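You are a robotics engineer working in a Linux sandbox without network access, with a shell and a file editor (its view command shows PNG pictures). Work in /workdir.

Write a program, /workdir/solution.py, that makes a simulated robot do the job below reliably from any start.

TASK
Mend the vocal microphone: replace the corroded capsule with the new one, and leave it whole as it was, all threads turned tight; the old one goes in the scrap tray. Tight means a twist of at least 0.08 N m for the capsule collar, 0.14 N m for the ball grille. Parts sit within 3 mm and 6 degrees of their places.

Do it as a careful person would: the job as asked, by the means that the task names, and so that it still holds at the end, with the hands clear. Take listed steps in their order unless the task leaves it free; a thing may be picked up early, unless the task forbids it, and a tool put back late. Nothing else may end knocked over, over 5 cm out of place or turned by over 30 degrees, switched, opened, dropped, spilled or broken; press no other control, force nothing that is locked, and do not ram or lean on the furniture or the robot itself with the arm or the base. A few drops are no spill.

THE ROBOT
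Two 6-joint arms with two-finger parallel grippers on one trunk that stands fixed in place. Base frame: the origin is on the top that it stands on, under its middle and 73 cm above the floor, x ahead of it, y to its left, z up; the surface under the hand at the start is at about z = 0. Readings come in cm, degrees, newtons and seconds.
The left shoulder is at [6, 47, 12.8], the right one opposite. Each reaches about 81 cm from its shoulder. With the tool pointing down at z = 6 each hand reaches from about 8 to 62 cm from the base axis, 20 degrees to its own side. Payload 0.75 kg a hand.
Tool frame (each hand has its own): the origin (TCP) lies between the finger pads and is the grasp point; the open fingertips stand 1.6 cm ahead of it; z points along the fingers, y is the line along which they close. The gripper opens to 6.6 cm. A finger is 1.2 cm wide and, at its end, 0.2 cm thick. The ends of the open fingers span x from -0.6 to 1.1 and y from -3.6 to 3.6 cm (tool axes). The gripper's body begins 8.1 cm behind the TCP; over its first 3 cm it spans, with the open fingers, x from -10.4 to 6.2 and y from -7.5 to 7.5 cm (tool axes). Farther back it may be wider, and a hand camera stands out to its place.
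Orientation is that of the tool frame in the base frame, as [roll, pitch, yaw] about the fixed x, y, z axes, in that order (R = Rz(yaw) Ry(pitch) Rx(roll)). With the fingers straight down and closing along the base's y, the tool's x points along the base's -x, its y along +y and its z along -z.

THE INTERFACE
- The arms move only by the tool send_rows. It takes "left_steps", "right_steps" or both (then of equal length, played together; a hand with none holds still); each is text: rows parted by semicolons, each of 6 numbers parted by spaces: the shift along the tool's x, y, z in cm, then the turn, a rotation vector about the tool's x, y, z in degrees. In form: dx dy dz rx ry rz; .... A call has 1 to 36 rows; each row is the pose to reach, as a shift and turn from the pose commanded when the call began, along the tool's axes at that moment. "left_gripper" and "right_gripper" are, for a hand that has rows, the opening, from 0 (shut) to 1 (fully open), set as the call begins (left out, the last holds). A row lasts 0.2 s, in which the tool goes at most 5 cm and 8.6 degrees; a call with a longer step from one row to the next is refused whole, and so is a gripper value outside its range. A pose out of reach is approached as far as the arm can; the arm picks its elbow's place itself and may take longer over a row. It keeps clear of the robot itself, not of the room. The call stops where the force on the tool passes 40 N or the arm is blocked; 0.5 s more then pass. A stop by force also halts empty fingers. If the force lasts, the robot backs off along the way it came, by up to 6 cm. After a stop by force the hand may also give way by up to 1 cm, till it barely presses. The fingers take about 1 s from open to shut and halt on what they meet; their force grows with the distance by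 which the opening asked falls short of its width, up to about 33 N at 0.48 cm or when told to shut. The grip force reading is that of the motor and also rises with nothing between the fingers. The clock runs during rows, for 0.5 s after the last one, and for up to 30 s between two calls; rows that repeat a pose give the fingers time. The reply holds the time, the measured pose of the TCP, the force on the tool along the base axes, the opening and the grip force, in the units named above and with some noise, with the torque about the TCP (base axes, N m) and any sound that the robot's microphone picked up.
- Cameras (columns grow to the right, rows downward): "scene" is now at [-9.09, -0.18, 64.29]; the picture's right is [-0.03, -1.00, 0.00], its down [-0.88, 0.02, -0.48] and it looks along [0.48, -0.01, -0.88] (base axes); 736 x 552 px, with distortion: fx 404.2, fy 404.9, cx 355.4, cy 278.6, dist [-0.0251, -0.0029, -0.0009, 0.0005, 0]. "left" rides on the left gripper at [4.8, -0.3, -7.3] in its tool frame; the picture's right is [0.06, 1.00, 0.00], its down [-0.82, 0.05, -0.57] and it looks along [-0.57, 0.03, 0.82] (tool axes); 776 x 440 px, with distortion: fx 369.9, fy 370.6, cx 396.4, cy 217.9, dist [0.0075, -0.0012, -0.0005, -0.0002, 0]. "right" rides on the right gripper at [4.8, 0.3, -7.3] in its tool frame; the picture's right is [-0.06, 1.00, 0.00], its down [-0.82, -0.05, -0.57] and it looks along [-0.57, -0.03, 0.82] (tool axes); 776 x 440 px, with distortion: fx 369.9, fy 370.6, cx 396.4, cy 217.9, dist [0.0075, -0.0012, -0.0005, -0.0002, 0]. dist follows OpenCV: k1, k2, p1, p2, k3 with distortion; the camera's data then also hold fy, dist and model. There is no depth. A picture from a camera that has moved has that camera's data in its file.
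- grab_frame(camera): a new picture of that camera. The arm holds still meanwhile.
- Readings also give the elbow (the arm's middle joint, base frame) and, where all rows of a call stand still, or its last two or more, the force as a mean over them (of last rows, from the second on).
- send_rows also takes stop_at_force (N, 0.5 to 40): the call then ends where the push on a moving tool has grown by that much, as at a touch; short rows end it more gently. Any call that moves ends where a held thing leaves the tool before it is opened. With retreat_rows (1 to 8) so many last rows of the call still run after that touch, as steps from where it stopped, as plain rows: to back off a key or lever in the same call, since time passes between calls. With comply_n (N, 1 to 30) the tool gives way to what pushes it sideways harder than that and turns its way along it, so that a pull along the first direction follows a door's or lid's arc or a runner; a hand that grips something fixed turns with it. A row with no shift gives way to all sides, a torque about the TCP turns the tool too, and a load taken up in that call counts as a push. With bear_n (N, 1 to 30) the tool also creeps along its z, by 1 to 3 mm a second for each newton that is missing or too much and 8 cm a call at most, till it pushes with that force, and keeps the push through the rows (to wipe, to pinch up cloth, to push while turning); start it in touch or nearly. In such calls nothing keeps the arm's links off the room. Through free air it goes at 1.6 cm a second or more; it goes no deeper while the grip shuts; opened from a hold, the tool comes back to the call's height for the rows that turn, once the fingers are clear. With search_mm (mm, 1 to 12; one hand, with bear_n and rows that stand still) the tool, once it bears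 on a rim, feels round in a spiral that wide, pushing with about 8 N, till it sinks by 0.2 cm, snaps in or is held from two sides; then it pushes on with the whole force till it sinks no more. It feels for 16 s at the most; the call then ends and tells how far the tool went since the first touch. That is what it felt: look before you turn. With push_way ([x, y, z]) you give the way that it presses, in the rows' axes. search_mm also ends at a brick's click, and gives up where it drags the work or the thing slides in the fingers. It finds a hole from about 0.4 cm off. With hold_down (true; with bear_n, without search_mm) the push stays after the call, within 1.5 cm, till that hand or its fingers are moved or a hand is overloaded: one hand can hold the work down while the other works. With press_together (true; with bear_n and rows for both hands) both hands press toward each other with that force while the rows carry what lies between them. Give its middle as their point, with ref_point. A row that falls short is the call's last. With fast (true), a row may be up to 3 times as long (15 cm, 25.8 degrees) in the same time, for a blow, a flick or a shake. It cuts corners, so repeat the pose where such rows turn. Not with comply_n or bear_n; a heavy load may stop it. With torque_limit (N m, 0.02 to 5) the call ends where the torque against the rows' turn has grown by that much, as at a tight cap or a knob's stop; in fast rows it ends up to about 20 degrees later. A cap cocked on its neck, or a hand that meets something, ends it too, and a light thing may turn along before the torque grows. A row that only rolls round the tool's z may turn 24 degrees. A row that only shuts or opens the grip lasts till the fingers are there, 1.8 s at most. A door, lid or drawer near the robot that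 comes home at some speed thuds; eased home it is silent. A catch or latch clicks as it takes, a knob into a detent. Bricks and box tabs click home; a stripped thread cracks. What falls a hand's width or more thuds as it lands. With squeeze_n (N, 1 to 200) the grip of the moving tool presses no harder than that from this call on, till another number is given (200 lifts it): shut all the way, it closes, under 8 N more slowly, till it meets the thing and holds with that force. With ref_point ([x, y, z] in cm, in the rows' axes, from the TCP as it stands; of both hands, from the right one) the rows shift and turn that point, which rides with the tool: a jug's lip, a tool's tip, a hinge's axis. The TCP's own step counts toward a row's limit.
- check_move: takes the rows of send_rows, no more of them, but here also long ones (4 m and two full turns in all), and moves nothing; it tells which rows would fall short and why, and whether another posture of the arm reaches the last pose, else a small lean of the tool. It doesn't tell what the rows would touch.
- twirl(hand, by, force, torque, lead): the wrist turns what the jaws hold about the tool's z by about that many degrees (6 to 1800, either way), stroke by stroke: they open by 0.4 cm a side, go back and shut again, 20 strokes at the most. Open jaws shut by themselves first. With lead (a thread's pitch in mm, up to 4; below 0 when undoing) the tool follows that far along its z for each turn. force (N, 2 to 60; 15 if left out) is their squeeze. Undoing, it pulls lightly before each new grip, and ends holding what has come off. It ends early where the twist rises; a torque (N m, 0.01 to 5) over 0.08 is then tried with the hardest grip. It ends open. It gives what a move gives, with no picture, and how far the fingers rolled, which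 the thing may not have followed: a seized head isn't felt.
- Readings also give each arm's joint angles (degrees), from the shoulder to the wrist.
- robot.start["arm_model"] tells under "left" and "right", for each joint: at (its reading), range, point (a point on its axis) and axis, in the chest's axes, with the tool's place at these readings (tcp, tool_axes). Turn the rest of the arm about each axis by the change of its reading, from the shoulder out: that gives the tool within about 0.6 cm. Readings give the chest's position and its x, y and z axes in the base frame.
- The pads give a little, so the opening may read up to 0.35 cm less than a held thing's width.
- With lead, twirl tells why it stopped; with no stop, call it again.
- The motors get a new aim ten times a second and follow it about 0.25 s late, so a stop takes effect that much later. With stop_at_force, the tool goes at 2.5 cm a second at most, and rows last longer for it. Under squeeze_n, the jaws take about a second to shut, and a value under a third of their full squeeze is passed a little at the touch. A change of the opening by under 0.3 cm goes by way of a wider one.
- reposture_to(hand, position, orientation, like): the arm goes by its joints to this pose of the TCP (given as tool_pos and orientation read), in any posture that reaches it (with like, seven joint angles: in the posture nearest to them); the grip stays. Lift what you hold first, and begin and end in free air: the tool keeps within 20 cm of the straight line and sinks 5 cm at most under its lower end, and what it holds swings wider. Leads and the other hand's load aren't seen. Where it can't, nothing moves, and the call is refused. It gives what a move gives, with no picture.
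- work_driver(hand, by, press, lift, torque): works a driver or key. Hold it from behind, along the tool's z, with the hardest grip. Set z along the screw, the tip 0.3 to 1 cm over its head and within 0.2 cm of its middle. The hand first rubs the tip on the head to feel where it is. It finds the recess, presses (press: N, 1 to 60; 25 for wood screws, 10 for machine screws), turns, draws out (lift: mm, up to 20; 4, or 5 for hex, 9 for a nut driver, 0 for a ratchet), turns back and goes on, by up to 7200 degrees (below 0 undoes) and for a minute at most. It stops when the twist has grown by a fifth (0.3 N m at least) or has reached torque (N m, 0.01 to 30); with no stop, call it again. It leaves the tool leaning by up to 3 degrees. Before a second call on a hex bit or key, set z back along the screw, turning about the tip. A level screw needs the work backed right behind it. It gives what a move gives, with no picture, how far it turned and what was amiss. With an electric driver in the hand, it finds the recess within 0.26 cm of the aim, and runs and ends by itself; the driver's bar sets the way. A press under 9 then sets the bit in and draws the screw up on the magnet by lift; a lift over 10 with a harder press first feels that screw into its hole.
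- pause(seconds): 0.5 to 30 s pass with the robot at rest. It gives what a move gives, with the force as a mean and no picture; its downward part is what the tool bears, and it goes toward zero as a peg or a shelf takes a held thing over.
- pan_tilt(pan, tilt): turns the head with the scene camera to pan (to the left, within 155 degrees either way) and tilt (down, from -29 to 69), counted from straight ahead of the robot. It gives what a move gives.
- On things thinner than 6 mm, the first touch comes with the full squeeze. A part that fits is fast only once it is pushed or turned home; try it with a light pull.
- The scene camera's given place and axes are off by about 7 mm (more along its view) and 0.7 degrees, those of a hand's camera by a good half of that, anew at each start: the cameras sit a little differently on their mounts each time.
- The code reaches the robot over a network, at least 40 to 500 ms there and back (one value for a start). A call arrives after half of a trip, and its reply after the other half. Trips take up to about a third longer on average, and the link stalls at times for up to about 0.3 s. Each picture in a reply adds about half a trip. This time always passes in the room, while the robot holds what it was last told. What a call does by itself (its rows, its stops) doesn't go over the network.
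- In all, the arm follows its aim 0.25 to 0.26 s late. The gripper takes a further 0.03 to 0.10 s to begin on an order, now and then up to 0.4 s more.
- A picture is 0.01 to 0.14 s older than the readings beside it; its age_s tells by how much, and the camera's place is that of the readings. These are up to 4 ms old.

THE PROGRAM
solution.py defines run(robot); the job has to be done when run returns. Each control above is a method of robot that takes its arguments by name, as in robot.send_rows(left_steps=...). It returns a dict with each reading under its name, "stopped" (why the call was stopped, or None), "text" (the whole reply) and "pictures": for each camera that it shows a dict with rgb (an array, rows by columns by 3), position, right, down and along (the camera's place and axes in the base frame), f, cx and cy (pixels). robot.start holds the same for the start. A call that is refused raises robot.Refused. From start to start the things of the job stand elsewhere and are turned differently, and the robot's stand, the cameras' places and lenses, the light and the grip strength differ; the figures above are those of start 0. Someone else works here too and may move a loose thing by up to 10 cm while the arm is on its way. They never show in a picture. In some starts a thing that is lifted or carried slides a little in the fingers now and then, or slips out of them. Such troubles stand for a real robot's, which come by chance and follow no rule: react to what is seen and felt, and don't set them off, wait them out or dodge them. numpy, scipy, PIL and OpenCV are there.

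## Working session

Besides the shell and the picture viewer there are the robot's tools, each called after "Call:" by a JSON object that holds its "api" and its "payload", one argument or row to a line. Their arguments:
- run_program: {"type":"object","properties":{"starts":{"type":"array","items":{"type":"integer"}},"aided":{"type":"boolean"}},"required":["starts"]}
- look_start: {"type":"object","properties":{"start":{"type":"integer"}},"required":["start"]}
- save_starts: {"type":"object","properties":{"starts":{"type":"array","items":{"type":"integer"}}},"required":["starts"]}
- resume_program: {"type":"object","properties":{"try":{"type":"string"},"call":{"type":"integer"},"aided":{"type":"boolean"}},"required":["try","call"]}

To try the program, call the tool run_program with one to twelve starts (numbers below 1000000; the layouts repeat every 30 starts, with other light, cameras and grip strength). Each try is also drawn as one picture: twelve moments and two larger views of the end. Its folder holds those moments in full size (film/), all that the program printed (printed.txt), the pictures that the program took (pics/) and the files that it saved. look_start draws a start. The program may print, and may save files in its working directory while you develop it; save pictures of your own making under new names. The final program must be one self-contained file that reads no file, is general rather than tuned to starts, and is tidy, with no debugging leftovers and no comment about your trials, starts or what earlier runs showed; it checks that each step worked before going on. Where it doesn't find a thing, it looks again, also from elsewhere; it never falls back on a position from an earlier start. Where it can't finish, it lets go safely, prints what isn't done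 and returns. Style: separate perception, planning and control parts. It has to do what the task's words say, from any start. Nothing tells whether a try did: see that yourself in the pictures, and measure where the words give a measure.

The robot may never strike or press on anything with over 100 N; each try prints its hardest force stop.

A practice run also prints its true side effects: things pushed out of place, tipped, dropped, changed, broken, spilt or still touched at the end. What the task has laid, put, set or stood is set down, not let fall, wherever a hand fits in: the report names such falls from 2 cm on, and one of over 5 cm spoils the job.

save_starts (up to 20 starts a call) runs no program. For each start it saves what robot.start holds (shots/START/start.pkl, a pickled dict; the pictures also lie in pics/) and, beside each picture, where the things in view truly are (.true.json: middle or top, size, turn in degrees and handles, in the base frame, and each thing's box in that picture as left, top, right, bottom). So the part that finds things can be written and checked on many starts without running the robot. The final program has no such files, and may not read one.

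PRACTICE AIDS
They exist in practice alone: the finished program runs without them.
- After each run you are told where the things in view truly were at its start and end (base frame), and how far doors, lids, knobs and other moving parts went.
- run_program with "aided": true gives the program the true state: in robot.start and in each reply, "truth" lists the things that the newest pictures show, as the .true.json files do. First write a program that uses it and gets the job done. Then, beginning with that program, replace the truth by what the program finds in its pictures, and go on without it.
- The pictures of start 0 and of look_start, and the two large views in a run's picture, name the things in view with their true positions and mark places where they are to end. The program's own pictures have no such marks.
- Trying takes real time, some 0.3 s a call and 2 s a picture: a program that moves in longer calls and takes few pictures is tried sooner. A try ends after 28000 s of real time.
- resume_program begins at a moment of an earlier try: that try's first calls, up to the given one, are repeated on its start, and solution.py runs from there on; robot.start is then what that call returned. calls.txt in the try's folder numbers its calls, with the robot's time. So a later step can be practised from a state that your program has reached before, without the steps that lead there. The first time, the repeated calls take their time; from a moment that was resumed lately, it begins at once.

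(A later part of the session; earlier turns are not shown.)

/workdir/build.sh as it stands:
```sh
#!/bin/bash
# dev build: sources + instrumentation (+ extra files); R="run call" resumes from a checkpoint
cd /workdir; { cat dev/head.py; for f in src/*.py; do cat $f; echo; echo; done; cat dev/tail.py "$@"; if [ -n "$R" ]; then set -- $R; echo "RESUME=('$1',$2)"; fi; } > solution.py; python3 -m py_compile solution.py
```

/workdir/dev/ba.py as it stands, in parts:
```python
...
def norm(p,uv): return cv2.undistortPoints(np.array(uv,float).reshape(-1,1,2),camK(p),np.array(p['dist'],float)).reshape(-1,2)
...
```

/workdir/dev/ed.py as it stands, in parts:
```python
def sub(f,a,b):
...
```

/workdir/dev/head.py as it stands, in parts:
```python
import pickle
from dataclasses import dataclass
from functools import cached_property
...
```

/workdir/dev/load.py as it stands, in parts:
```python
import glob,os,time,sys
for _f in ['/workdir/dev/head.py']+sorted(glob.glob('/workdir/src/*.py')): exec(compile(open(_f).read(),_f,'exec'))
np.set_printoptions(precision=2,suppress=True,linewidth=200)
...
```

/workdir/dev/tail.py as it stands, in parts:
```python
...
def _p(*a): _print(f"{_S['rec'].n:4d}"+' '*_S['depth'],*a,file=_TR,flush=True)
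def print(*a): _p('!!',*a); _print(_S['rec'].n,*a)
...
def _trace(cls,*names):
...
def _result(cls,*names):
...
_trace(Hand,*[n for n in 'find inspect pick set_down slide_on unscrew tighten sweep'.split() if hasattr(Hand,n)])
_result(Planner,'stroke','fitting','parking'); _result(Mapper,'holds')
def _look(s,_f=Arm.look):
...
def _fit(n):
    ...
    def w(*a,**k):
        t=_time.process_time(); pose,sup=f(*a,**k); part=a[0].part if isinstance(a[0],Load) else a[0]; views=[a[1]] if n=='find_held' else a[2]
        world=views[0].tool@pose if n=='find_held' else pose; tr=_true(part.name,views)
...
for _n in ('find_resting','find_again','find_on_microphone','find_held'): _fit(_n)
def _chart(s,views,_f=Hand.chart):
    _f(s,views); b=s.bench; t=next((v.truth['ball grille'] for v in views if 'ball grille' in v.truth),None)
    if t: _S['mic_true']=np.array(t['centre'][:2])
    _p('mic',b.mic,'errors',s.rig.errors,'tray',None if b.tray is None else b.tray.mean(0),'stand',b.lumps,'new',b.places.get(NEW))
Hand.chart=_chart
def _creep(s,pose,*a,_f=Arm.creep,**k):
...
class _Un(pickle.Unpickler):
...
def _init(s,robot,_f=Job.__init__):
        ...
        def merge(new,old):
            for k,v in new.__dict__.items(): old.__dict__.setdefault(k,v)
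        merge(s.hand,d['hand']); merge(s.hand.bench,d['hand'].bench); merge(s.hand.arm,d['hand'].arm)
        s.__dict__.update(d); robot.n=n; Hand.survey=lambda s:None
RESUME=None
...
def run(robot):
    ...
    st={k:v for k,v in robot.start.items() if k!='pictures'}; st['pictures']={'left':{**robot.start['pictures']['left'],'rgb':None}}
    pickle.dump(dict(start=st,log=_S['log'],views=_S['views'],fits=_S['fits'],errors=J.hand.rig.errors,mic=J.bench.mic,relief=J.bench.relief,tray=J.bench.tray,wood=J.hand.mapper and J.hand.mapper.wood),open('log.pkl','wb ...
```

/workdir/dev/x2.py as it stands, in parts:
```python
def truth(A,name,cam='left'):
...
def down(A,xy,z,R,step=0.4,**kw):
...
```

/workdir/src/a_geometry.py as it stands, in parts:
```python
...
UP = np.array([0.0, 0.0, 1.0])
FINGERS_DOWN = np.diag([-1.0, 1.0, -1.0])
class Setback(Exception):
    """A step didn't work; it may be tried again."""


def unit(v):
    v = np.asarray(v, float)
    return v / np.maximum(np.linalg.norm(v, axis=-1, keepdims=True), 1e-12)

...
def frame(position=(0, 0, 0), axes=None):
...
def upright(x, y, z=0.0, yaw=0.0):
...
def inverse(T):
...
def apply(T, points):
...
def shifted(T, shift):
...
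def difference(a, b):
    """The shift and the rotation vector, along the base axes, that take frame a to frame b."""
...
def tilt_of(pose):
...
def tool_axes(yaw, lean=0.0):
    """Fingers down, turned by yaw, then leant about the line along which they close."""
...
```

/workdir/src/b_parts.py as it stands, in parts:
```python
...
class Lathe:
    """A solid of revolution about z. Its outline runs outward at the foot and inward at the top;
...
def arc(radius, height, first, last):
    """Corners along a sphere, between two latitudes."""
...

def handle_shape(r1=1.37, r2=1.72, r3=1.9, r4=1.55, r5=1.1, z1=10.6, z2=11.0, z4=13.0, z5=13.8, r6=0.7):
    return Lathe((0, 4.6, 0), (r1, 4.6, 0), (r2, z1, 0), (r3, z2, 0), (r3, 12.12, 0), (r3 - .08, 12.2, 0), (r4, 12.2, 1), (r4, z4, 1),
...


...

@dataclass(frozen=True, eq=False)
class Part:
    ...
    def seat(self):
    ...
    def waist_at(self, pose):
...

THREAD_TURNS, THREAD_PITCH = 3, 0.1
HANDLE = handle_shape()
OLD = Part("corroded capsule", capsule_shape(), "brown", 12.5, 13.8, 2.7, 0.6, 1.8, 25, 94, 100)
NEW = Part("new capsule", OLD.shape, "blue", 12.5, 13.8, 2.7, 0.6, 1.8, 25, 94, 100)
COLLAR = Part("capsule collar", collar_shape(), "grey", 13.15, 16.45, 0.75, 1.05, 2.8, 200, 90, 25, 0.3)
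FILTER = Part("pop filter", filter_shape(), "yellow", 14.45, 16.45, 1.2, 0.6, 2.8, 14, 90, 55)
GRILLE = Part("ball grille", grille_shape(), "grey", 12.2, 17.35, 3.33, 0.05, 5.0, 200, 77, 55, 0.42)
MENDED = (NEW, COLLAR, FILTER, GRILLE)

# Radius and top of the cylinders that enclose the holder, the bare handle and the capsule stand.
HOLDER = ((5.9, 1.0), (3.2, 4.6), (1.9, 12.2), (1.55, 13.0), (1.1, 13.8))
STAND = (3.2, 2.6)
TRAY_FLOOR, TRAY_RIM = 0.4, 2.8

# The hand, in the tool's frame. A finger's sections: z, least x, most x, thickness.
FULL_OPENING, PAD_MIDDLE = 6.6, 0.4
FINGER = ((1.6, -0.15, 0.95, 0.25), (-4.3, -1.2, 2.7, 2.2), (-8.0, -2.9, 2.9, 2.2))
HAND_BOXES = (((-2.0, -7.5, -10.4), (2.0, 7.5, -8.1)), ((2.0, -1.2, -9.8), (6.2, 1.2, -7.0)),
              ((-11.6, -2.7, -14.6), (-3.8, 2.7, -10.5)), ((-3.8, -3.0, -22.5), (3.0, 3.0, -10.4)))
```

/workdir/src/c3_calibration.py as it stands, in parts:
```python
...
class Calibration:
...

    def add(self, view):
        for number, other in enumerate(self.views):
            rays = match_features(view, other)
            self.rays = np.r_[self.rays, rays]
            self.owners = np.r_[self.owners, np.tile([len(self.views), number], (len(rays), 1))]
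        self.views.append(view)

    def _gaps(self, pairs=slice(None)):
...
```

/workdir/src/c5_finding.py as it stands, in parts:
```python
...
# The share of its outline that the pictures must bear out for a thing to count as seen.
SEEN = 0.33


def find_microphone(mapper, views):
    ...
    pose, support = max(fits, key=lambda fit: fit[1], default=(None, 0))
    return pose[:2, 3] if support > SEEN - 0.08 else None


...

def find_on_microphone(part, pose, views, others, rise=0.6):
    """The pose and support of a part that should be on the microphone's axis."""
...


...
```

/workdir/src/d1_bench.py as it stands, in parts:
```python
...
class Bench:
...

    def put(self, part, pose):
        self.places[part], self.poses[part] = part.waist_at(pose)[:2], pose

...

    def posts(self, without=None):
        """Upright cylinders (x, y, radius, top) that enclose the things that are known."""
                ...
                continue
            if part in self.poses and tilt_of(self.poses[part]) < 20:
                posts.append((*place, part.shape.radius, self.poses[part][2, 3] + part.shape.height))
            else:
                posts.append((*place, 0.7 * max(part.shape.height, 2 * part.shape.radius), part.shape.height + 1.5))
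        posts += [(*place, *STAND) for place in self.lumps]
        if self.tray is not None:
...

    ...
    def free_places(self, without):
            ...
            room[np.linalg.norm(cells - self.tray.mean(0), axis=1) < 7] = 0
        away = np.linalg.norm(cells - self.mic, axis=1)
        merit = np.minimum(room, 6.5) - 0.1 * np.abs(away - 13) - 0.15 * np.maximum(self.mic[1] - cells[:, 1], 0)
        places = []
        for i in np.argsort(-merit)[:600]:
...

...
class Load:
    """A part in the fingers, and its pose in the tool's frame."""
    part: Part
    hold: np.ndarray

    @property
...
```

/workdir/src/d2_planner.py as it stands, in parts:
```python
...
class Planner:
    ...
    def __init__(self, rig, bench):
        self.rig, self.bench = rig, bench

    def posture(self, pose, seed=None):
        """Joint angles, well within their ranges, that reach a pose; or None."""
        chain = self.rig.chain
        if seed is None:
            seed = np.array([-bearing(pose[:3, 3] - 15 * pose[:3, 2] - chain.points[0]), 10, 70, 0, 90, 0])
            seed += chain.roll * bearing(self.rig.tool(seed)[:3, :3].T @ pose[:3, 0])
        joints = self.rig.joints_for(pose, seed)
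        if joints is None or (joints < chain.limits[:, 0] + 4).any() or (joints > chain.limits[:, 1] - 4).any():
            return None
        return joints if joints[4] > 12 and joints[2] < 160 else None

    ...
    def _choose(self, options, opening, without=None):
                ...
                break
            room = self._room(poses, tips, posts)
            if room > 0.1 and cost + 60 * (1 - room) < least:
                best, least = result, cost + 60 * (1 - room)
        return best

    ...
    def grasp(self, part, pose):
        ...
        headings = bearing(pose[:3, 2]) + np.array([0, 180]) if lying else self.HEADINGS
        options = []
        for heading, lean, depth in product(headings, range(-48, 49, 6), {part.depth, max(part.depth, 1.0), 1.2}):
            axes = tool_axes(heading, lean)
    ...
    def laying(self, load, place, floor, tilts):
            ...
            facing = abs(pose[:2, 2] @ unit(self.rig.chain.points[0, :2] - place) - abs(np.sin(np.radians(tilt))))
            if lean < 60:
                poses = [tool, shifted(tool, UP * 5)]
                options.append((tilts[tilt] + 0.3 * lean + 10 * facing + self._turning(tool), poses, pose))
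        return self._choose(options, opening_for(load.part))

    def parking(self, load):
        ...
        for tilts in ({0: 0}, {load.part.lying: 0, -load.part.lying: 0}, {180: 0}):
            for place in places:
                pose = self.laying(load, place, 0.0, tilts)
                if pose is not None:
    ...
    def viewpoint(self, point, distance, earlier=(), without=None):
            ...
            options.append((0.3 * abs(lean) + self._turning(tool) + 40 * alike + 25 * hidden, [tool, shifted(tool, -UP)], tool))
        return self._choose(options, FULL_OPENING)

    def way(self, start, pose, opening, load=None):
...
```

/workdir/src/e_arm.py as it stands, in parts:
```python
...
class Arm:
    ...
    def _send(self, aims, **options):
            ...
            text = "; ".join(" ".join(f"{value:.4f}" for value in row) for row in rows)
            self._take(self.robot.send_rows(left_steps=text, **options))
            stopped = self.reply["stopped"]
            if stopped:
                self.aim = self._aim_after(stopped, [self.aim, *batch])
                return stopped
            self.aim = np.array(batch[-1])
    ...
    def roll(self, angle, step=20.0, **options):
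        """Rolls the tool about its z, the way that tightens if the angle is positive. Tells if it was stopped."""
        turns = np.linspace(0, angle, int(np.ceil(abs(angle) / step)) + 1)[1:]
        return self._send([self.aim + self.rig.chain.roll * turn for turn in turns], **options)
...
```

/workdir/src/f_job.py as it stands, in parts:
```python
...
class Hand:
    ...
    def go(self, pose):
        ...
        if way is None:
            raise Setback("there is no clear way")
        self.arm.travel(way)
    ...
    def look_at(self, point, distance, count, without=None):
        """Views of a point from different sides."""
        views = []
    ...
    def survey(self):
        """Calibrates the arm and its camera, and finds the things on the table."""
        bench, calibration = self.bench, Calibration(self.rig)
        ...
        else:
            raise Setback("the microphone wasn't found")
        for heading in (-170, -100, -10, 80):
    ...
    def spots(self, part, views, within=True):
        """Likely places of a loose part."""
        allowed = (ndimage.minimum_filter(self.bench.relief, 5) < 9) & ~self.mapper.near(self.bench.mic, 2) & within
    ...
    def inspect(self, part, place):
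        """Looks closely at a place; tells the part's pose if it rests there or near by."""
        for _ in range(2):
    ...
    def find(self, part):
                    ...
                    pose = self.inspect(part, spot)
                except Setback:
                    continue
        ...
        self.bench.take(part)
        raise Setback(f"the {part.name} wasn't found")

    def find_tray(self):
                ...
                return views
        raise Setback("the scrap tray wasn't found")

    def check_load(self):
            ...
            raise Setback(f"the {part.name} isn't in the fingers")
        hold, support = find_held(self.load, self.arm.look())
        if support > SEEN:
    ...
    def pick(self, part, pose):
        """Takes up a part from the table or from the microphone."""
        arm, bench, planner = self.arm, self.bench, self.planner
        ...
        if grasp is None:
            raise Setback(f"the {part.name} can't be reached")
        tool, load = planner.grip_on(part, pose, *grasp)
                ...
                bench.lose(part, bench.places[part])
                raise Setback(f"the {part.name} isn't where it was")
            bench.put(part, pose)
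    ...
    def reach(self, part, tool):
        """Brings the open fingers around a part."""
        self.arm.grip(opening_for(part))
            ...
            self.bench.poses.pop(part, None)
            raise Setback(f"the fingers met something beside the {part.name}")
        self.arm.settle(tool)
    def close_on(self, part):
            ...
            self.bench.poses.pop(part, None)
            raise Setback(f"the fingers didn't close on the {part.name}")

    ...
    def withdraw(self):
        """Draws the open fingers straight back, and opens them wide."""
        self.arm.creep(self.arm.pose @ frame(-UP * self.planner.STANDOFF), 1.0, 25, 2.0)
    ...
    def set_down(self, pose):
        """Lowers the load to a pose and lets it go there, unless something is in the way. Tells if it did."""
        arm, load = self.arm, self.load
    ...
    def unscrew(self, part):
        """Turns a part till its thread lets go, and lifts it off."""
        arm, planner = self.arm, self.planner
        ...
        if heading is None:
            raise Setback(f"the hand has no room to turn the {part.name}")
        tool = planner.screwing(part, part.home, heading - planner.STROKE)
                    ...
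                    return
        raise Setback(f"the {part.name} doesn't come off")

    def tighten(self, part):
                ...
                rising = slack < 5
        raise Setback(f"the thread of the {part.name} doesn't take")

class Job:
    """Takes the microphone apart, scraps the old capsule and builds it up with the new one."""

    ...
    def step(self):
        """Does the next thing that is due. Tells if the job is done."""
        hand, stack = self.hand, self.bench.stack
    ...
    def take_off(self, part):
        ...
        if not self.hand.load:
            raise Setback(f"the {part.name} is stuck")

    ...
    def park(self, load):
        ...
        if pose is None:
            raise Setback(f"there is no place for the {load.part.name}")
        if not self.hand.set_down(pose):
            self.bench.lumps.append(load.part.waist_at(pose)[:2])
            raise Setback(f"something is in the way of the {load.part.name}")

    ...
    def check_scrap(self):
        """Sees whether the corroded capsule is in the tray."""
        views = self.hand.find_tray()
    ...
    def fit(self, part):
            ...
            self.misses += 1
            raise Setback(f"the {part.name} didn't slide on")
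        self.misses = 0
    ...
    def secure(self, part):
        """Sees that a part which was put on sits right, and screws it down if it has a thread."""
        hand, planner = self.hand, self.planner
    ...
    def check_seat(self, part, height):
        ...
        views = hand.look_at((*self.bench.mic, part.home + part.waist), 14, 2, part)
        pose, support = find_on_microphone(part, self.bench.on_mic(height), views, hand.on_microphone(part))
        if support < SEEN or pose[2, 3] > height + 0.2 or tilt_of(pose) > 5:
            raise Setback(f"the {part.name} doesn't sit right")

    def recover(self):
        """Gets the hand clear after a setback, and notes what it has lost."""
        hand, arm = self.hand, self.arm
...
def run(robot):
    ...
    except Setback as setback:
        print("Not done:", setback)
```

```bash
cd /workdir; cp -r src dev/src_029; python3 - <<'E'
import sys,re; sys.path.insert(0,'dev')
from ed import sub
s=open('src/b_parts.py').read()
a=s.index("def handle_shape("); b=s.index("@dataclass(frozen")
open('dev/shapes.py','w').write(s[a:b])
s=s[:a]+s[b:]
a=s.index("THREAD_TURNS, THREAD_PITCH = "); b=s.index("# The hand, in the tool's frame")
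s=s[:a]+'''THREAD_TURNS, THREAD_PITCH = 3, 0.1

HANDLE = Lathe((0, 4.6, 0), (1.37, 4.6, 0), (1.72, 10.6, 0), (1.9, 11.0, 0), (1.9, 12.12, 0), (1.82, 12.2, 0),
               (1.55, 12.2, 1), (1.55, 13.0, 1), (1.1, 13.0, 0), (1.1, 13.8, 1), (0.7, 13.8, 1), (0.5, 13.5, 0),
               (0.5, 12.4, 0), (0, 12.4, 0))
CAPSULE = Lathe((0, 0, 0), (0.45, 0, 1), (0.45, 1.3, 0), (1.04, 1.3, 1), (1.04, 1.53, 0), (0.885, 1.53, 1),
                (0.885, 3.85, 0), (0.77, 3.95, 1), (0, 3.95, 0))
RING = Lathe((1.17, 0, 1), (1.4, 0, 1), (1.31, 1.29, 1), (0.95, 1.29, 1))
CAP = Lathe((1.05, 0, 1), (1.4, 0, 1), (1.38, 2.2, 1), (1.245, 2.59, 0), (0.8, 2.9, 0), (0, 2.9, 0), (0, 2.2, 0),
            (1.05, 2.2, 0))
BALL = Lathe((1.6, 0, 1), (1.9, 0, 1), (1.9, 1.7, 0), *arc(2.53, 3.33, -38, -10), (2.61, 2.92, 1), (2.61, 3.72, 1),
             *arc(2.53, 3.33, 10, 50), (1.487, 5.377, 1), *arc(2.53, 3.33, 64, 90), (0, 5.4, 0), (1.6, 4.8, 0))

OLD = Part("corroded capsule", CAPSULE, "brown", home=12.5, entry=13.8, waist=2.7, depth=0.6, width=1.8,
           squeeze=25, lying=94, slant=55)
NEW = replace(OLD, name="new capsule", colour="blue")
COLLAR = Part("capsule collar", RING, "grey", home=13.15, entry=16.45, waist=0.75, depth=1.05, width=2.8,
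              squeeze=200, lying=92, slant=25, twist=0.3)
FILTER = Part("pop filter", CAP, "yellow", home=14.45, entry=16.45, waist=1.2, depth=0.6, width=2.8,
              squeeze=14, lying=90, slant=55)
GRILLE = Part("ball grille", BALL, "grey", home=12.2, entry=17.35, waist=3.33, depth=0.05, width=5.0,
              squeeze=200, lying=77, slant=55, twist=0.4)
MENDED = (NEW, COLLAR, FILTER, GRILLE)

# Radius and top of the cylinders that enclose the holder, the bare handle and the capsule stand.
HOLDER = ((3.2, 4.6), (1.9, 12.2), (1.55, 13.0), (1.1, 13.8))
STAND = (3.2, 2.6)
HOLDER_FOOT, TRAY_FLOOR, TRAY_RIM = 5.9, 0.4, 2.8

'''+s[b:]
open('src/b_parts.py','w').write(s)
sub('/workdir/dev/head.py','import dataclass','import dataclass, replace')

s=open('src/c5_finding.py').read()
a=s.index("def find_on_microphone(")
s=s[:a]+'''def find_on_microphone(part, views, others, place):
    """The pose and support of a part that sits on the microphone, or has stuck on its way down."""
    best = fit_pose(part.shape, upright(*place, part.seat), views, (0.06, 0.06, 0.6, 3, 3, 0), others)
    if best[1] > PLAINLY_SEEN:
        return best
    fits = [fit_pose(part.shape, upright(*place, height), views, (0.5, 0.5, 0.6, 18, 18, 0), others)
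            for height in np.arange(part.entry + 0.2, part.seat, -0.9)]
    return max([best] + fits, key=lambda fit: fit[1])


def find_handle(place, view, others):
    """Where one view has the microphone's axis; the place given, if it doesn't show enough of the handle."""
    pose, support = refine_pose(HANDLE, upright(*place), [view], (0.3, 0.3, 0, 0, 0, 0), others, (7, 5, 3, 2, 1.5))
    return pose[:2, 3] if support > SEEN else place


def find_held(load, view):
    """The pose in the tool's frame, and the support, of a part in the fingers."""
    best = None, 0.0
    for spread in ((0.6, 0.25, 0.6, 2, 10, 0), (1.2, 0.25, 1.4, 3, 45, 0)):
        if best[1] < PLAINLY_SEEN:
            best = max(fit_pose(load.part.shape, view.tool @ load.hold, [view], spread), best, key=lambda fit: fit[1])
    return inverse(view.tool) @ best[0], best[1]
'''
s=s.replace("SEEN = 0.33\n","SEEN, PLAINLY_SEEN = 0.35, 0.55\n").replace("SEEN - 0.08","SEEN - 0.1")
open('src/c5_finding.py','w').write(s)

f='d1_bench.py'
sub(f,'''    def put(self, part, pose):
''','''    def over_mic(self, place):
        return np.linalg.norm(place[:2] - self.mic) < 3

    def in_tray(self, place):
        return cv2.pointPolygonTest(self.tray.astype(np.float32), tuple(map(float, place)), True) > 0.5

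    def put(self, part, pose):
        self.take(part)
''')
sub(f,'''            if part in self.poses and tilt_of(self.poses[part]) < 20:
                posts.append((*place, part.shape.radius, self.poses[part][2, 3] + part.shape.height))
            else:
                posts.append((*place, 0.7 * max(part.shape.height, 2 * part.shape.radius), part.shape.height + 1.5))
''','''            pose, size = self.poses.get(part), max(part.shape.height, 2 * part.shape.radius)
            if pose is None:
                posts.append((*place, 0.7 * size, size + (part.entry if self.over_mic(place) else 1)))
            elif tilt_of(pose) < 20:
                posts.append((*place, part.shape.radius, pose[2, 3] + part.shape.height))
            else:
                posts.append((*place, 0.7 * size, part.waist_at(pose)[2] + size / 2))
''')
sub(f,'''        away = np.linalg.norm(cells - self.mic, axis=1)
''','''        away = np.linalg.norm(cells - self.mic, axis=1)
        room = np.minimum(room, away - HOLDER_FOOT)
''')
sub(f,'''    """A part in the fingers, and its pose in the tool's frame."""
    part: Part
    hold: np.ndarray
''','''    """A part in the fingers, its pose in the tool's frame, and whether the last picture bore that out."""
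    part: Part
    hold: np.ndarray
    seen: bool = False
''')

f='d2_planner.py'
sub(f,"        self.rig, self.bench = rig, bench\n",'''        self.rig, self.bench = rig, bench
        self.chosen, self.shunned = None, []

    def shun(self):
        """Makes poses like the one chosen last dearer, because it didn't work."""
        if self.chosen is not None:
            self.shunned.append(self.chosen)

    def _shunning(self, pose):
        gaps = np.array([difference(pose, other) for other in self.shunned]).reshape(-1, 2, 3)
        return 30 * (np.linalg.norm(gaps, axis=2) < (3, 25)).all(1).sum()
''')
sub(f,"joints[4] > 12 and joints[2] < 160","joints[4] > 12 and 26 < joints[2] < 160")
sub(f,'''            room = self._room(poses, tips, posts)
            if room > 0.1 and cost + 60 * (1 - room) < least:
                best, least = result, cost + 60 * (1 - room)
''','''            room = self._room(poses, tips, posts)
            if room > 0.1 and (cost := cost + 60 * (1 - room) + self._shunning(poses[0])) < least:
                best, least, self.chosen = result, cost, poses[0]
''')
sub(f,'''        options = []
        for heading, tilt in product(self.HEADINGS, tilts):''','''        options, tips = [], finger_points(opening_for(load.part))
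        for heading, tilt in product(self.HEADINGS, tilts):''')
sub(f,'''            if lean < 60:
                poses = [tool, shifted(tool, UP * 5)]
                options.append((tilts[tilt] + 0.3 * lean + 10 * facing + self._turning(tool), poses, pose))
''','''            fall = max(floor + 0.25 - apply(tool, tips)[:, 2].min(), 0)
            if lean < 60 and fall < 1.2:
                poses = [shifted(tool, UP * fall), shifted(tool, UP * 5)]
                options.append((tilts[tilt] + 0.3 * lean + 10 * facing + 20 * fall + self._turning(tool), poses, pose))
''')
sub(f,"            for place in places:\n","            for place in places[:12]:\n")
sub(f,"        return self._choose(options, FULL_OPENING)\n","        return self._choose(options, FULL_OPENING)\n")

f='e_arm.py'
sub(f,'''            self._take(self.robot.send_rows(left_steps=text, **options))
''','''            try:
                self._take(self.robot.send_rows(left_steps=text, **options))
            except self.robot.Refused as refusal:
                raise Setback(f"a move was refused: {refusal}") from None
''')
E
cat > src/f_hand.py <<'E'
# ======================================================================
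# Control: looking and handling
# ======================================================================

class Scout:
    """Carries the hand's camera about, and enters what it finds in the record of the bench."""

    # Poses (TCP, heading, lean) that together show the table in front of the robot from all sides.
    SWEEP = (((21, 30, 26), 0, 20), ((12, 22, 25), 10, 25), ((16, 15, 24), 70, 10), ((14, 8, 24), 0, 15),
             ((20, 2, 24), -35, 0), ((20, 1, 24), -90, 0), ((18, 16, 25), -75, 18), ((26, 8, 24), -140, 0),
             ((26, 19, 24), -185, 10), ((22, 30, 24), -110, 15), ((17, 28, 24), -45, -15))

    def __init__(self, hand):
        self.hand, self.arm, self.bench, self.planner = hand, hand.arm, hand.bench, hand.planner
        self.mapper = None

    def _views_from(self, poses):
        """Views from those of the poses that the hand can get to."""
        views = []
        for pose in poses:
            joints = self.planner.posture(pose)
            if joints is None:
                continue
            way = [joints] if self.bench.mic is None else self.hand.way_to(pose)
            if way is not None:
                self.arm.travel(way)
                views.append(self.arm.look())
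        return views

    def sweep(self, turn=0.0):
        views = self._views_from(frame(at, tool_axes(heading + turn, lean)) for at, heading, lean in self.SWEEP)
        if not views:
            raise Setback("the table can't be looked over")
        return views

    def look_at(self, point, distance, count, without=None):
        """Views of a point from different sides."""
        views = []
        for _ in range(count):
            self.hand.go(self.planner.viewpoint(np.array(point), distance, [view.tool for view in views], without))
            views.append(self.arm.look())
        return views

    def survey(self):
        """Calibrates the arm and its camera, and finds the things on the table."""
        bench, calibration = self.bench, Calibration(self.arm.rig)
        for turn in (0, 15, -15):
            calibration.add(self.sweep(turn))
            calibration.by_features()
            self.mapper = Mapper(calibration.views)
            bench.mic = find_microphone(self.mapper, calibration.views)
            if bench.mic is not None:
                break
        else:
            raise Setback("the microphone wasn't found")
        calibration.add(self._views_from(frame((*bench.mic, 22.5), tool_axes(heading)) for heading in (-170, -100, -10, 80)))
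        bench.mic = calibration.by_edges(bench.mic)
        self.chart(calibration.views)

    def chart(self, views):
        bench, mapper = self.bench, self.mapper
        bench.tray = mapper.tray(views)
        known = mapper.near(bench.mic, 8)
        if bench.tray is not None:
            known |= mapper.near(bench.tray.mean(0), 9)
        relief = mapper.relief(views) * ~known
        open_table = ndimage.maximum_filter(relief, 7) < 9
        for spot, _ in mapper.spots(views, NEW.colour, 1.0, 2.0, ndimage.minimum_filter(relief, 3) < 9, 1):
            bench.places[NEW] = spot
            known |= mapper.near(spot, 2)
            relief *= ~mapper.near(spot, 3)
        holes = mapper.spots(views, "hole", 0.5, STAND[1], open_table & ~known & mapper.near(bench.mic, 28), 1)
        bench.lumps = [spot for spot, merit in holes if merit > 0.2]
        bench.set_relief(relief)

    def _spots(self, part, views, within=True):
        """Likely places of a loose part."""
        mapper, shape = self.mapper, part.shape
        allowed = (ndimage.minimum_filter(self.bench.relief, 5) < 9) & ~mapper.near(self.bench.mic, 2) & within
        for other, pose in self.bench.poses.items():
            allowed &= ~mapper.near(other.waist_at(pose), other.shape.radius + 0.5)
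        return [spot for spot, _ in mapper.spots(views, part.colour, shape.radius, 0.55 * shape.height, allowed)]

    def _inspect(self, part, place):
        """Looks closely at a place; tells the part's pose if it rests there or near by."""
        for _ in range(2):
            self.bench.lose(part, place)
            views = self.look_at((*place, 1.5), 19, 2, part)
            spots = self._spots(part, views, self.mapper.near(place, 9))
            for spot in spots[:2]:
                if np.linalg.norm(spot - place) < 4:
                    pose, support = find_resting(part, spot, views, self.bench.shapes(part))
                    if support > SEEN:
                        return pose
            if not spots or np.linalg.norm(spots[0] - place) < 4:
                break
            place = spots[0]
        return None

    def on_microphone(self, part):
        """The pose of a part on the microphone, or None if it isn't there."""
        views = self.look_at((*self.bench.mic, part.seat + part.waist), 16, 2, part)
        pose, support = find_on_microphone(part, views, self.bench.shapes(part), self.bench.mic)
        return pose if support > SEEN + 0.1 else None

    def _places(self, part, last):
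        """Places to look for a part: where it was last, then around there, then anywhere on the table."""
        if last is not None:
            if not self.bench.over_mic(last):
                yield last
            yield from self._spots(part, self.look_at((*last, 1.5), 28, 3, part))
        for turn in (0, 15):
            yield from self._spots(part, self.sweep(turn))

    def find(self, part):
        bench, last = self.bench, self.bench.places.get(part)
        pose = self.on_microphone(part) if last is not None and bench.over_mic(last) else None
        places = self._places(part, last)
        bench.take(part)
        while pose is None and (place := next(places, None)) is not None:
            with suppress(NoWay):
                pose = self._inspect(part, place)
        if pose is None:
            bench.take(part)
            raise Setback(f"the {part.name} wasn't found")
        bench.put(part, pose)

    def find_tray(self):
        """Finds the scrap tray, and returns the views that showed it."""
        bench = self.bench
        searches = [self.sweep, lambda: self.sweep(15)]
        if bench.tray is not None:
            searches.insert(0, lambda: self.look_at((*bench.tray.mean(0), 1.0), 26, 2))
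        for search in searches:
            with suppress(NoWay):
                views = search()
                tray = self.mapper.tray(views)
                if tray is not None:
                    bench.tray = tray
                    return views
        raise Setback("the scrap tray wasn't found")


class Hand:
    """Takes up, sets down, fits and turns the parts."""

    def __init__(self, arm, bench):
        self.arm, self.bench, self.planner = arm, bench, Planner(arm.rig, bench)
        self.load = None

    def way_to(self, pose):
        return self.planner.way(self.arm.joints, pose, self.arm.width, self.load)

    def go(self, pose):
        way = None if pose is None else self.way_to(pose)
        if way is None:
            self.planner.shun()
            raise NoWay("there is no clear way")
        self.arm.travel(way)

    @property
    def emptied(self):
        """Whether the load has left the fingers."""
        return self.load is not None and self.arm.width < 0.4 * self.load.part.width

    def check_load(self):
        """Sees how the part lies in the fingers, and returns the view."""
        load, view = self.load, self.arm.look()
        if self.emptied:
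            raise Setback(f"the {load.part.name} isn't in the fingers")
        hold, support = find_held(load, view)
        load.seen = support > SEEN + 0.1
        if load.seen:
            load.hold = hold
        return view

    def pick(self, part, pose):
        """Takes up a part from the table or from the microphone."""
        bench, planner = self.bench, self.planner
        grasp = planner.grasp(part, pose)
        if grasp is None:
            bench.lose(part, part.waist_at(pose))
            raise Setback(f"the {part.name} can't be reached")
        self.go(planner.grip_on(part, pose, *grasp)[0] @ frame(-UP * planner.STANDOFF))
        found, support = find_again(part, pose, [self.arm.look()], bench.shapes(part))
        if support < SEEN:
            bench.lose(part, part.waist_at(pose))
            raise Setback(f"the {part.name} isn't where it was")
        tool, load = planner.grip_on(part, pose if part in bench.stack else found, *grasp)
        self._reach(part, tool)
        if not self._lift(load):
            raise Setback(f"the {part.name} is stuck")

    def _fumble(self, part, message):
        self.planner.shun()
        self.bench.lose(part, self.arm.pose[:2, 3])
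        return Setback(message)

    def _reach(self, part, tool):
        """Brings the open fingers around a part."""
        arm = self.arm
        arm.grip(opening_for(part))
        arm.settle(tool @ frame(-UP * (self.planner.STANDOFF - 1)), 0.2)
        if arm.creep(tool, 0.7):
            arm.settle(tool)
        elif np.linalg.norm(arm.pose[:3, 3] - tool[:3, 3]) < 0.4:
            arm.relax()
        else:
            raise self._fumble(part, f"the fingers met something beside the {part.name}")

    def _close_on(self, part):
        self.arm.grip(0, part.squeeze)
        if abs(self.arm.width - part.width) > 0.4:
            raise self._fumble(part, f"the fingers didn't close on the {part.name}")

    def _lift(self, load):
        """Shuts the fingers on a part and lifts it clear, unless it is fast. Tells if it came."""
        arm, part = self.arm, load.part
        self._close_on(part)
        self.load = load
        if not arm.creep(shifted(arm.pose, UP * 1.2), 0.4, 16, 0.9):
            self.release()
            return False
        self.bench.take(part)
        self.raise_load()
        self.check_load()
        return True

    def raise_load(self):
        """Takes the load straight up till it is clear of the microphone and of the table."""
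        tool = self.arm.pose
        foot = apply(tool, self.load.hold[:3, 3])
        rise = (self.load.part.entry + 2 if self.bench.over_mic(foot) and foot[2] > 10 else 4.0) - foot[2]
        if rise > 0.3:
            self.arm.creep(shifted(tool, UP * rise), 0.6, 16)

    def release(self):
        self.arm.relax()
        load, self.load = self.load, None
        self.arm.grip(opening_for(load.part))

    def withdraw(self):
        """Draws the open fingers straight back, and opens them wide."""
        self.arm.creep(self.arm.pose @ frame(-UP * self.planner.STANDOFF), 1.0, 25, 2.0)
        self.arm.grip(FULL_OPENING)

    def set_down(self, pose):
        """Lowers the load to a pose and lets it go there, unless something is in the way. Tells if it did."""
        arm, load = self.arm, self.load
        self.go(shifted(pose @ inverse(load.hold), UP * 5))
        self.check_load()
        tool = pose @ inverse(load.hold)
        arm.settle(shifted(tool, UP * 4), 0.2)
        if arm.creep(shifted(tool, UP * 0.7), 0.7):
            arm.creep(shifted(tool, -UP * 0.5), 0.25, 6.0, 0.8)
        if arm.pose[2, 3] > tool[2, 3] + 1.5:
            self.planner.shun()
            arm.creep(shifted(tool, UP * 5), 0.7, 16)
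            return False
        self.release()
        self.bench.put(load.part, pose)
        self.withdraw()
        return True

    def slide_on(self, heading, miss):
        """Lowers the load onto the microphone, aiming off by miss, and lets it go if it went down to its seat."""
        arm, bench, load, part = self.arm, self.bench, self.load, self.load.part
        self.go(bench.on_mic(part.entry + 2, heading) @ inverse(load.hold))
        view = self.check_load()
        if not load.seen or load.slant > part.slant:
            return False
        axis = find_handle(bench.mic, view, bench.shapes()[1:] + [(part.shape, view.tool @ load.hold)])

        def tool_at(height):
            return upright(*(axis + miss), height, heading) @ inverse(load.hold)

        arm.settle(tool_at(part.entry + 1.2), 0.15)
        arm.creep(tool_at(part.entry + 0.3), 0.4)
        arm.settle(tool_at(part.entry + 0.3), 0.05)
        arm.creep(tool_at(part.seat - 0.9), 0.3, 10, 0.9)
        if (arm.pose @ load.hold)[2, 3] > part.seat + 0.25:
            arm.relax()
            return False
        self.release()
        bench.stack.append(part)
        self.withdraw()
        return True

    def _surround(self, part, foot, turn):
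        """Brings the open fingers around a threaded part. Returns the heading at which tightening strokes begin."""
        planner = self.planner
        heading = planner.stroke(part)
        if heading is None:
            raise Setback(f"the hand has no room to turn the {part.name}")
        tool = planner.screwing(part, foot, heading - turn)
        self.go(shifted(tool, UP * planner.STANDOFF))
        self._reach(part, tool)
        return heading

    def _roll(self, angle):
        stopped = self.arm.roll(angle)
        if stopped:
            raise Setback(stopped)

    def _regrip(self, part, foot, heading):
        """Opens the fingers a little, rolls them to a heading and shuts them on the part again."""
        arm, tool = self.arm, self.planner.screwing(part, foot, heading)
        arm.grip(min(part.width + 1.2, FULL_OPENING))
        self._roll((self.planner.posture(tool) - arm.joints) @ arm.rig.chain.roll)
        arm.settle(tool)
        self._close_on(part)

    def unscrew(self, part, foot):
        """Turns a part till its thread lets go, and lifts it off."""
        arm, planner = self.arm, self.planner
        heading = self._surround(part, foot, planner.STROKE)
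        for _ in range(int(2.5 * THREAD_TURNS * 360 / planner.STROKE)):
            self._regrip(part, min(foot, part.seat), heading - planner.STROKE)
            self._roll(-planner.STROKE)
            foot += THREAD_PITCH * planner.STROKE / 360
            if foot > part.seat + 0.01:
                arm.grip(min(part.width + 1.2, FULL_OPENING))
                tool, load = planner.grip_on(part, self.bench.on_mic(part.seat), tool_axes(heading), part.depth)
                arm.settle(tool)
                if self._lift(load):
                    return
        raise Setback(f"the {part.name} doesn't come off")

    def tighten(self, part, foot):
        """Turns a part till its thread has met the shoulder. Tells if it did."""
        planner, stops = self.planner, 0
        heading = self._surround(part, foot, 0)
        for _ in range(int(2.5 * THREAD_TURNS * 360 / planner.STROKE)):
            self._regrip(part, max(foot, part.home), heading)
            foot -= THREAD_PITCH * planner.STROKE / 360
            stops = stops + 1 if self._tightening_stroke(part) else 0
            # A stop that comes earlier than the thread's length suggests has to be felt again from a new grip.
            if stops > (foot > part.home + 0.03):
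                break
        else:
            stops = 0
        self.arm.grip(opening_for(part))
        self.withdraw()
        return stops > 0

    def _tightening_stroke(self, part):
        """Rolls briskly till the twist rises, then by little steps. Tells if the full twist was reached."""
        arm, start, slack = self.arm, self.arm.aim, None
        while (left := self.planner.STROKE - (arm.aim - start) @ arm.rig.chain.roll) > 2:
            if slack is None or slack > 5:
                slack = 0 if arm.roll(left, 8, torque_limit=0.08) else None
                continue
            arm.roll(2.0)
            if arm.twist > part.twist:
                return True
            slack = slack + 1 if arm.twist < 0.08 else 0
        return False
E
cat > src/g_job.py <<'E'
# ======================================================================
# Control: the job
# ======================================================================

class Job:
    """Takes the microphone apart, scraps the old capsule and builds it up with the new one."""

    MOST_STEPS, MOST_SETBACKS = 120, 30

    def __init__(self, robot):
        self.arm, self.bench = Arm(robot, Rig(robot.start)), Bench()
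        self.hand = Hand(self.arm, self.bench)
        self.scout, self.planner = Scout(self.hand), self.hand.planner
        self.scrapped, self.unchecked, self.misses = False, None, 0

    def run(self):
        """Tells if the job got done."""
        setbacks = 0
        for _ in range(self.MOST_STEPS):
            try:
                if self.step():
                    return True
            except Setback as setback:
                print("Setback:", setback)
                with suppress(Setback):
                    self.recover()
                setbacks += 1
                if setbacks == self.MOST_SETBACKS:
                    break
        return False

    def step(self):
        """Does the next thing that is due. Tells if the job is done."""
        bench, stack = self.bench, self.bench.stack
        loose = [part for part in (MENDED if self.scrapped else (OLD, *MENDED)) if part not in stack]
        if bench.relief is None:
            self.scout.survey()
        elif self.hand.load:
            self.deliver(self.hand.load)
        elif missing := [part for part in loose if part not in bench.poses]:
            self.find(missing[0])
        elif perched := [part for part in loose if bench.over_mic(bench.places[part])]:
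            self.take(perched[0])
        elif OLD in stack:
            self.take(stack[-1])
        elif not self.scrapped:
            self.take(OLD)
        elif self.unchecked in stack:
            self.secure(self.unchecked)
        elif loose:
            self.take(loose[0])
        else:
            return self.check_scrap()
        return False

    def find(self, part):
        self.scout.find(part)
        if part is OLD and self.bench.poses[OLD][2, 3] < 5:
            self.scout.find_tray()
            self.scrapped = self.bench.in_tray(self.bench.places[OLD])

    def take(self, part):
        bench = self.bench
        pose = bench.on_mic(part.home) if part in bench.stack else bench.poses[part]
        if part is OLD:
            self.scout.find_tray()
        if part.twist and bench.over_mic(pose[:3, 3]) and abs(pose[2, 3] - part.home) < 0.45:
            self.hand.unscrew(part, pose[2, 3])
        else:
            self.hand.pick(part, pose)

    def deliver(self, load):
        """Brings the part in the fingers to the tray, onto the microphone or, to wait or be gripped anew, to the table."""
        due = self.scrapped and load.part in MENDED[len(self.bench.stack):][:1]
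        fits = due and load.seen and load.slant < load.part.slant and self.misses % 4 < 3
        heading = self.planner.fitting(load) if fits else None
        if load.part is OLD:
            self.scrap(load)
        elif heading is not None:
            self.fit(load.part, heading)
        else:
            self.park(load)
            self.misses += self.misses % 4 == 3

    def park(self, load):
        pose = self.planner.parking(load)
        if pose is None:
            raise Setback(f"there is no place for the {load.part.name}")
        if not self.hand.set_down(pose):
            self.bench.lumps.append(load.part.waist_at(pose)[:2])
            raise Setback(f"something is in the way of the {load.part.name}")

    def scrap(self, load):
        tilts = {tilt: 0.2 * abs(tilt) for tilt in range(-180, 180, 10)}
        pose = self.planner.laying(load, self.bench.tray.mean(0), TRAY_FLOOR, tilts)
        if pose is None or not self.hand.set_down(pose):
            self.scout.find_tray()
            raise Setback("the corroded capsule can't be laid in the tray")
        self.bench.lose(OLD, self.bench.places[OLD])
        self.check_scrap()

    def check_scrap(self):
        """Sees whether the corroded capsule is in the tray."""
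        views = self.scout.find_tray()
        self.scrapped = self.scout.mapper.holds(views, self.bench.tray)
        if not self.scrapped:
            self.bench.lose(OLD, self.bench.places[OLD])
            self.find(OLD)
        return self.scrapped

    def fit(self, part, heading):
        turn = np.radians(137.5 * self.misses)
        miss = np.array([np.cos(turn), np.sin(turn)]) * (0.08 if self.misses > 1 else 0)
        self.misses += 1
        self.unchecked = part
        if not self.hand.slide_on(heading, miss):
            self.planner.shun()
            raise Setback(f"the {part.name} didn't slide on")

    def secure(self, part):
        """Sees that a part which was put on sits right, and screws it down if it has a thread."""
        foot = self.check_seat(part, part.seat)
        if part.twist:
            if not self.hand.tighten(part, foot):
                self.bench.lose(part, self.bench.mic)
                raise Setback(f"the thread of the {part.name} doesn't take")
            self.check_seat(part, part.home)
        self.unchecked, self.misses = None, 0

    def check_seat(self, part, height):
        """Sees that a part stands straight on the microphone, no higher than it should. Returns its height."""
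        pose = self.scout.on_microphone(part)
        if pose is None:
            self.bench.lose(part, self.bench.mic)
            raise Setback(f"the {part.name} isn't on the microphone")
        if pose[2, 3] > height + min(0.13 + 0.03 * self.misses, 0.25) or tilt_of(pose) > 5:
            self.bench.put(part, pose)
            raise Setback(f"the {part.name} doesn't sit right")
        return pose[2, 3]

    def recover(self):
        """Gets the hand clear after a setback, and notes what it has lost."""
        hand, arm, bench = self.hand, self.arm, self.bench
        arm.wait(1.5)
        if hand.emptied:
            bench.lose(hand.load.part, arm.pose[:2, 3])
            hand.load = None
        if hand.load:
            hand.raise_load()
            return
        arm.grip(min(arm.width + 1.5, FULL_OPENING))
        if bench.mic is None or bench.distances(arm.pose[None, :3, 3], bench.posts())[0] < 4:
            hand.withdraw()
        arm.grip(FULL_OPENING)

    def stand_back(self):
        """Sets down what the hand still holds, and takes the hand away from the work."""
        for _ in range(4):
            with suppress(Setback):
                if self.hand.load:
                    self.recover()
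                if self.hand.load:
                    self.park(self.hand.load)
                if self.bench.mic is not None:
                    self.hand.go(frame((*self.planner.OPEN_AIR, 25), FINGERS_DOWN))
                return

    def undone(self):
        """What is left to do, in words."""
        stack = self.bench.stack
        left = [] if self.scrapped else ["the corroded capsule isn't in the scrap tray"]
        return left + [f"the {part.name} isn't fitted" for part in MENDED if part not in stack or part is self.unchecked]


def run(robot):
    job = Job(robot)
    done = job.run()
    job.stand_back()
    if done:
        print("The microphone is mended and the corroded capsule is in the scrap tray.")
    else:
        print("Not done:", "; ".join(job.undone()) or "the last check couldn't be made")
E
rm src/f_job.py
python3 - <<'E'
import sys,re; sys.path.insert(0,'/workdir/dev')
from ed import sub
sub('/workdir/dev/head.py','from dataclasses','from contextlib import suppress\nfrom dataclasses')
sub('a_geometry.py','''it may be tried again."""
''','''it may be tried again."""


class NoWay(Setback):
    """The hand can't get to where it should go."""
''')
sub('c3_calibration.py','''    def add(self, view):
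        for number, other in enumerate(self.views):
            rays = match_features(view, other)
            self.rays = np.r_[self.rays, rays]
            self.owners = np.r_[self.owners, np.tile([len(self.views), number], (len(rays), 1))]
        self.views.append(view)
''','''    def add(self, views):
        for view in views:
            for number, other in enumerate(self.views):
                rays = match_features(view, other)
                self.rays = np.r_[self.rays, rays]
                self.owners = np.r_[self.owners, np.tile([len(self.views), number], (len(rays), 1))]
            self.views.append(view)
''')
sub('d1_bench.py','''    def posts(self, without=None):''','''    def shapes(self, without=None):
        """The shapes and poses of the handle and of what is on it."""
        return [(HANDLE, self.on_mic(0))] + [(part.shape, self.on_mic(part.home))
                                             for part in self.stack if part is not without]

    def posts(self, without=None):''')
sub('e_arm.py',"int(np.ceil(abs(angle) / step)) + 1)[1:]","int(abs(angle) / step - 1e-6) + 2)[1:]")
t=open('/workdir/dev/tail.py').read()
t=re.sub(r"_trace\(Job.*\n_trace\(Hand.*\n","_trace(Job,*'take park scrap fit secure recover check_scrap stand_back'.split())\n_trace(Scout,'find','_inspect','sweep','find_tray')\n_trace(Hand,'pick','set_down','slide_on','unscrew','tighten')\n",t)
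t=t.replace("views=[a[1]] if n=='find_held' else a[2]","views=[a[1]] if n=='find_held' else a[1] if n=='find_on_microphone' else a[2]")
t=t.replace("_f=Hand.chart","_f=Scout.chart").replace("Hand.chart=_chart","Scout.chart=_chart\ndef find_handle(place,*a,_f=find_handle):\n    r=_f(place,*a); _p('find_handle',r-place); return r").replace("s.rig.errors,'tray'","s.arm.rig.errors,'tray'").replace("Hand.survey=lambda s:None","").replace("J.hand.rig.errors","J.arm.rig.errors").replace("J.hand.mapper","J.scout.mapper")
t=t.replace("merge(s.hand,d['hand']); merge(s.hand.bench,d['hand'].bench); merge(s.hand.arm,d['hand'].arm)","[merge(getattr(s,k),d[k]) for k in ('hand','bench','arm','scout','planner')]")
t=t.replace("_result(Planner,'stroke','fitting','parking')","_result(Planner,'fitting','parking')")
t=t.replace("t=next((v.truth['ball grille'] for v in views if 'ball grille' in v.truth),None)","t=next((v.truth['ball grille'] for v in views if 'ball grille' in v.truth),None)")
open('/workdir/dev/tail.py','w').write(t)
E
cd /workdir; ./build.sh; cat > dev/t3.py <<'E'
import sys; sys.path.insert(0,'dev'); from load import *
for r in sys.argv[1:]:
    R=Run('runs/'+r); b=Bench(); b.mic=R.mic
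    for f in R.fits:
        V=[R.view(i) for i in f['views']]; p=PARTS[f['part']]; b.stack=[PARTS[n] for n in f['stack']]
        if f['kind']=='find_held':
            h,s=find_held(Load(p,inverse(V[0].tool)@f['pose']),V[0]); extra=''
            if np.linalg.norm(f['pose'][:2,3]-R.mic)<1: extra=find_handle(R.mic+[.15,-.1],V[0],b.shapes()[1:]+[(p.shape,V[0].tool@h)])-R.mic
            print(r,f['call'],p.name,h[:3,3],'%.2f'%s,extra)
        if f['kind']=='find_on_microphone':
            out=[]
            for q in (p,)+MENDED[MENDED.index(p)+1:]:
                t=time.time(); P,s=find_on_microphone(q,V,b.shapes(q),R.mic); out.append(f'{q.name[-6:]} z{P[2,3]:.2f} t{tilt_of(P):.0f} s{s:.2f} {time.time()-t:.0f}s')
            print(r,f['call'],'ON',out)
E
python3 dev/t3.py 029_start8 029_start3
```

```text
029_start8 101 ball grille [0.37 0.03 3.44] 0.68 [0.06 0.03]
029_start8 103 ball grille [0.35 0.01 3.44] 0.67 
029_start8 144 pop filter [0.45 0.03 1.78] 0.78 [ 0.05 -0.06]
029_start8 146 pop filter [0.45 0.03 1.81] 0.79 
029_start8 239 capsule collar [0.38 0.04 1.95] 0.74 [0.03 0.03]
029_start8 241 capsule collar [0.36 0.04 1.96] 0.78 
029_start8 287 corroded capsule [0.46 0.05 3.42] 0.70 [ 0.08 -0.07]
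029_start8 289 corroded capsule [0.45 0.05 3.39] 0.58 
029_start8 341 new capsule [0.52 0.05 3.27] 0.67 
029_start8 343 new capsule [0.6  0.04 3.24] 0.74 [ 0.06 -0.06]
029_start8 367 ON ['apsule z12.44 t0 s0.75 0s', 'collar z12.88 t2 s0.44 2s', 'filter z12.96 t2 s0.31 2s', 'grille z13.41 t5 s0.15 7s']
029_start8 390 capsule collar [0.51 0.03 1.88] 0.75 
029_start8 392 capsule collar [0.51 0.03 1.87] 0.70 [ 0.06 -0.07]
029_start8 416 capsule collar [0.51 0.05 1.86] 0.70 [ 0.06 -0.06]
029_start8 447 ON ['collar z13.43 t0 s0.69 0s', 'filter z17.28 t15 s0.25 1s', 'grille z12.25 t5 s0.18 7s']
029_start8 513 ON ['collar z13.11 t1 s0.66 0s', 'filter z15.19 t2 s0.23 1s', 'grille z18.08 t18 s0.16 7s']
029_start8 535 pop filter [0.36 0.04 2.13] 0.77 
029_start8 537 pop filter [0.35 0.04 2.09] 0.75 [ 0.04 -0.07]
029_start8 564 ON ['filter z14.38 t1 s0.80 0s', 'grille z13.58 t11 s0.15 7s']
029_start8 585 ball grille [0.38 0.03 3.18] 0.68 
029_start8 587 ball grille [ 0.42 -0.03  3.17] 0.66 [ 0.03 -0.05]
029_start8 631 ON ['grille z12.47 t1 s0.66 1s']
029_start8 703 ON ['grille z12.17 t0 s0.63 1s']
029_start3 110 ball grille [0.43 0.07 3.32] 0.67 [0.08 0.04]
029_start3 112 ball grille [0.41 0.05 3.32] 0.66 
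029_start3 153 pop filter [0.33 0.13 1.84] 0.69 [ 0.04 -0.07]
029_start3 155 pop filter [0.33 0.12 1.83] 0.69 
029_start3 245 capsule collar [0.5  0.13 1.87] 0.70 [0.08 0.03]
029_start3 247 capsule collar [0.49 0.13 1.87] 0.75 
029_start3 292 corroded capsule [0.3  0.16 3.33] 0.62 [ 0.05 -0.08]
029_start3 294 corroded capsule [0.29 0.16 3.33] 0.63 
029_start3 297 corroded capsule [0.3  0.15 3.37] 0.63 
029_start3 355 new capsule [1.19 0.13 2.91] 0.71 
029_start3 357 new capsule [1.22 0.14 2.9 ] 0.71 [-0.01 -0.06]
029_start3 394 ON ['apsule z12.39 t0 s0.71 0s', 'collar z12.85 t1 s0.42 2s', 'filter z14.11 t19 s0.29 1s', 'grille z13.73 t5 s0.16 6s']
029_start3 415 capsule collar [0.27 0.12 1.77] 0.74 
029_start3 417 capsule collar [0.29 0.12 1.75] 0.71 [ 0.05 -0.04]
029_start3 458 ON ['collar z13.43 t1 s0.68 0s', 'filter z14.27 t8 s0.21 1s', 'grille z12.20 t6 s0.15 8s']
029_start3 541 ON ['collar z13.11 t0 s0.68 0s', 'filter z15.09 t5 s0.24 1s', 'grille z15.82 t11 s0.14 7s']
029_start3 575 pop filter [0.39 0.12 2.02] 0.70 
029_start3 577 pop filter [0.39 0.12 2.03] 0.73 [ 0.04 -0.09]
029_start3 613 ON ['filter z14.43 t0 s0.78 0s', 'grille z13.04 t7 s0.16 5s']
029_start3 634 ball grille [0.27 0.09 3.32] 0.66 
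029_start3 636 ball grille [0.27 0.09 3.32] 0.70 [ 0.06 -0.11]
029_start3 681 ON ['grille z12.49 t0 s0.63 1s']
029_start3 766 ON ['grille z12.20 t0 s0.64 1s']
```

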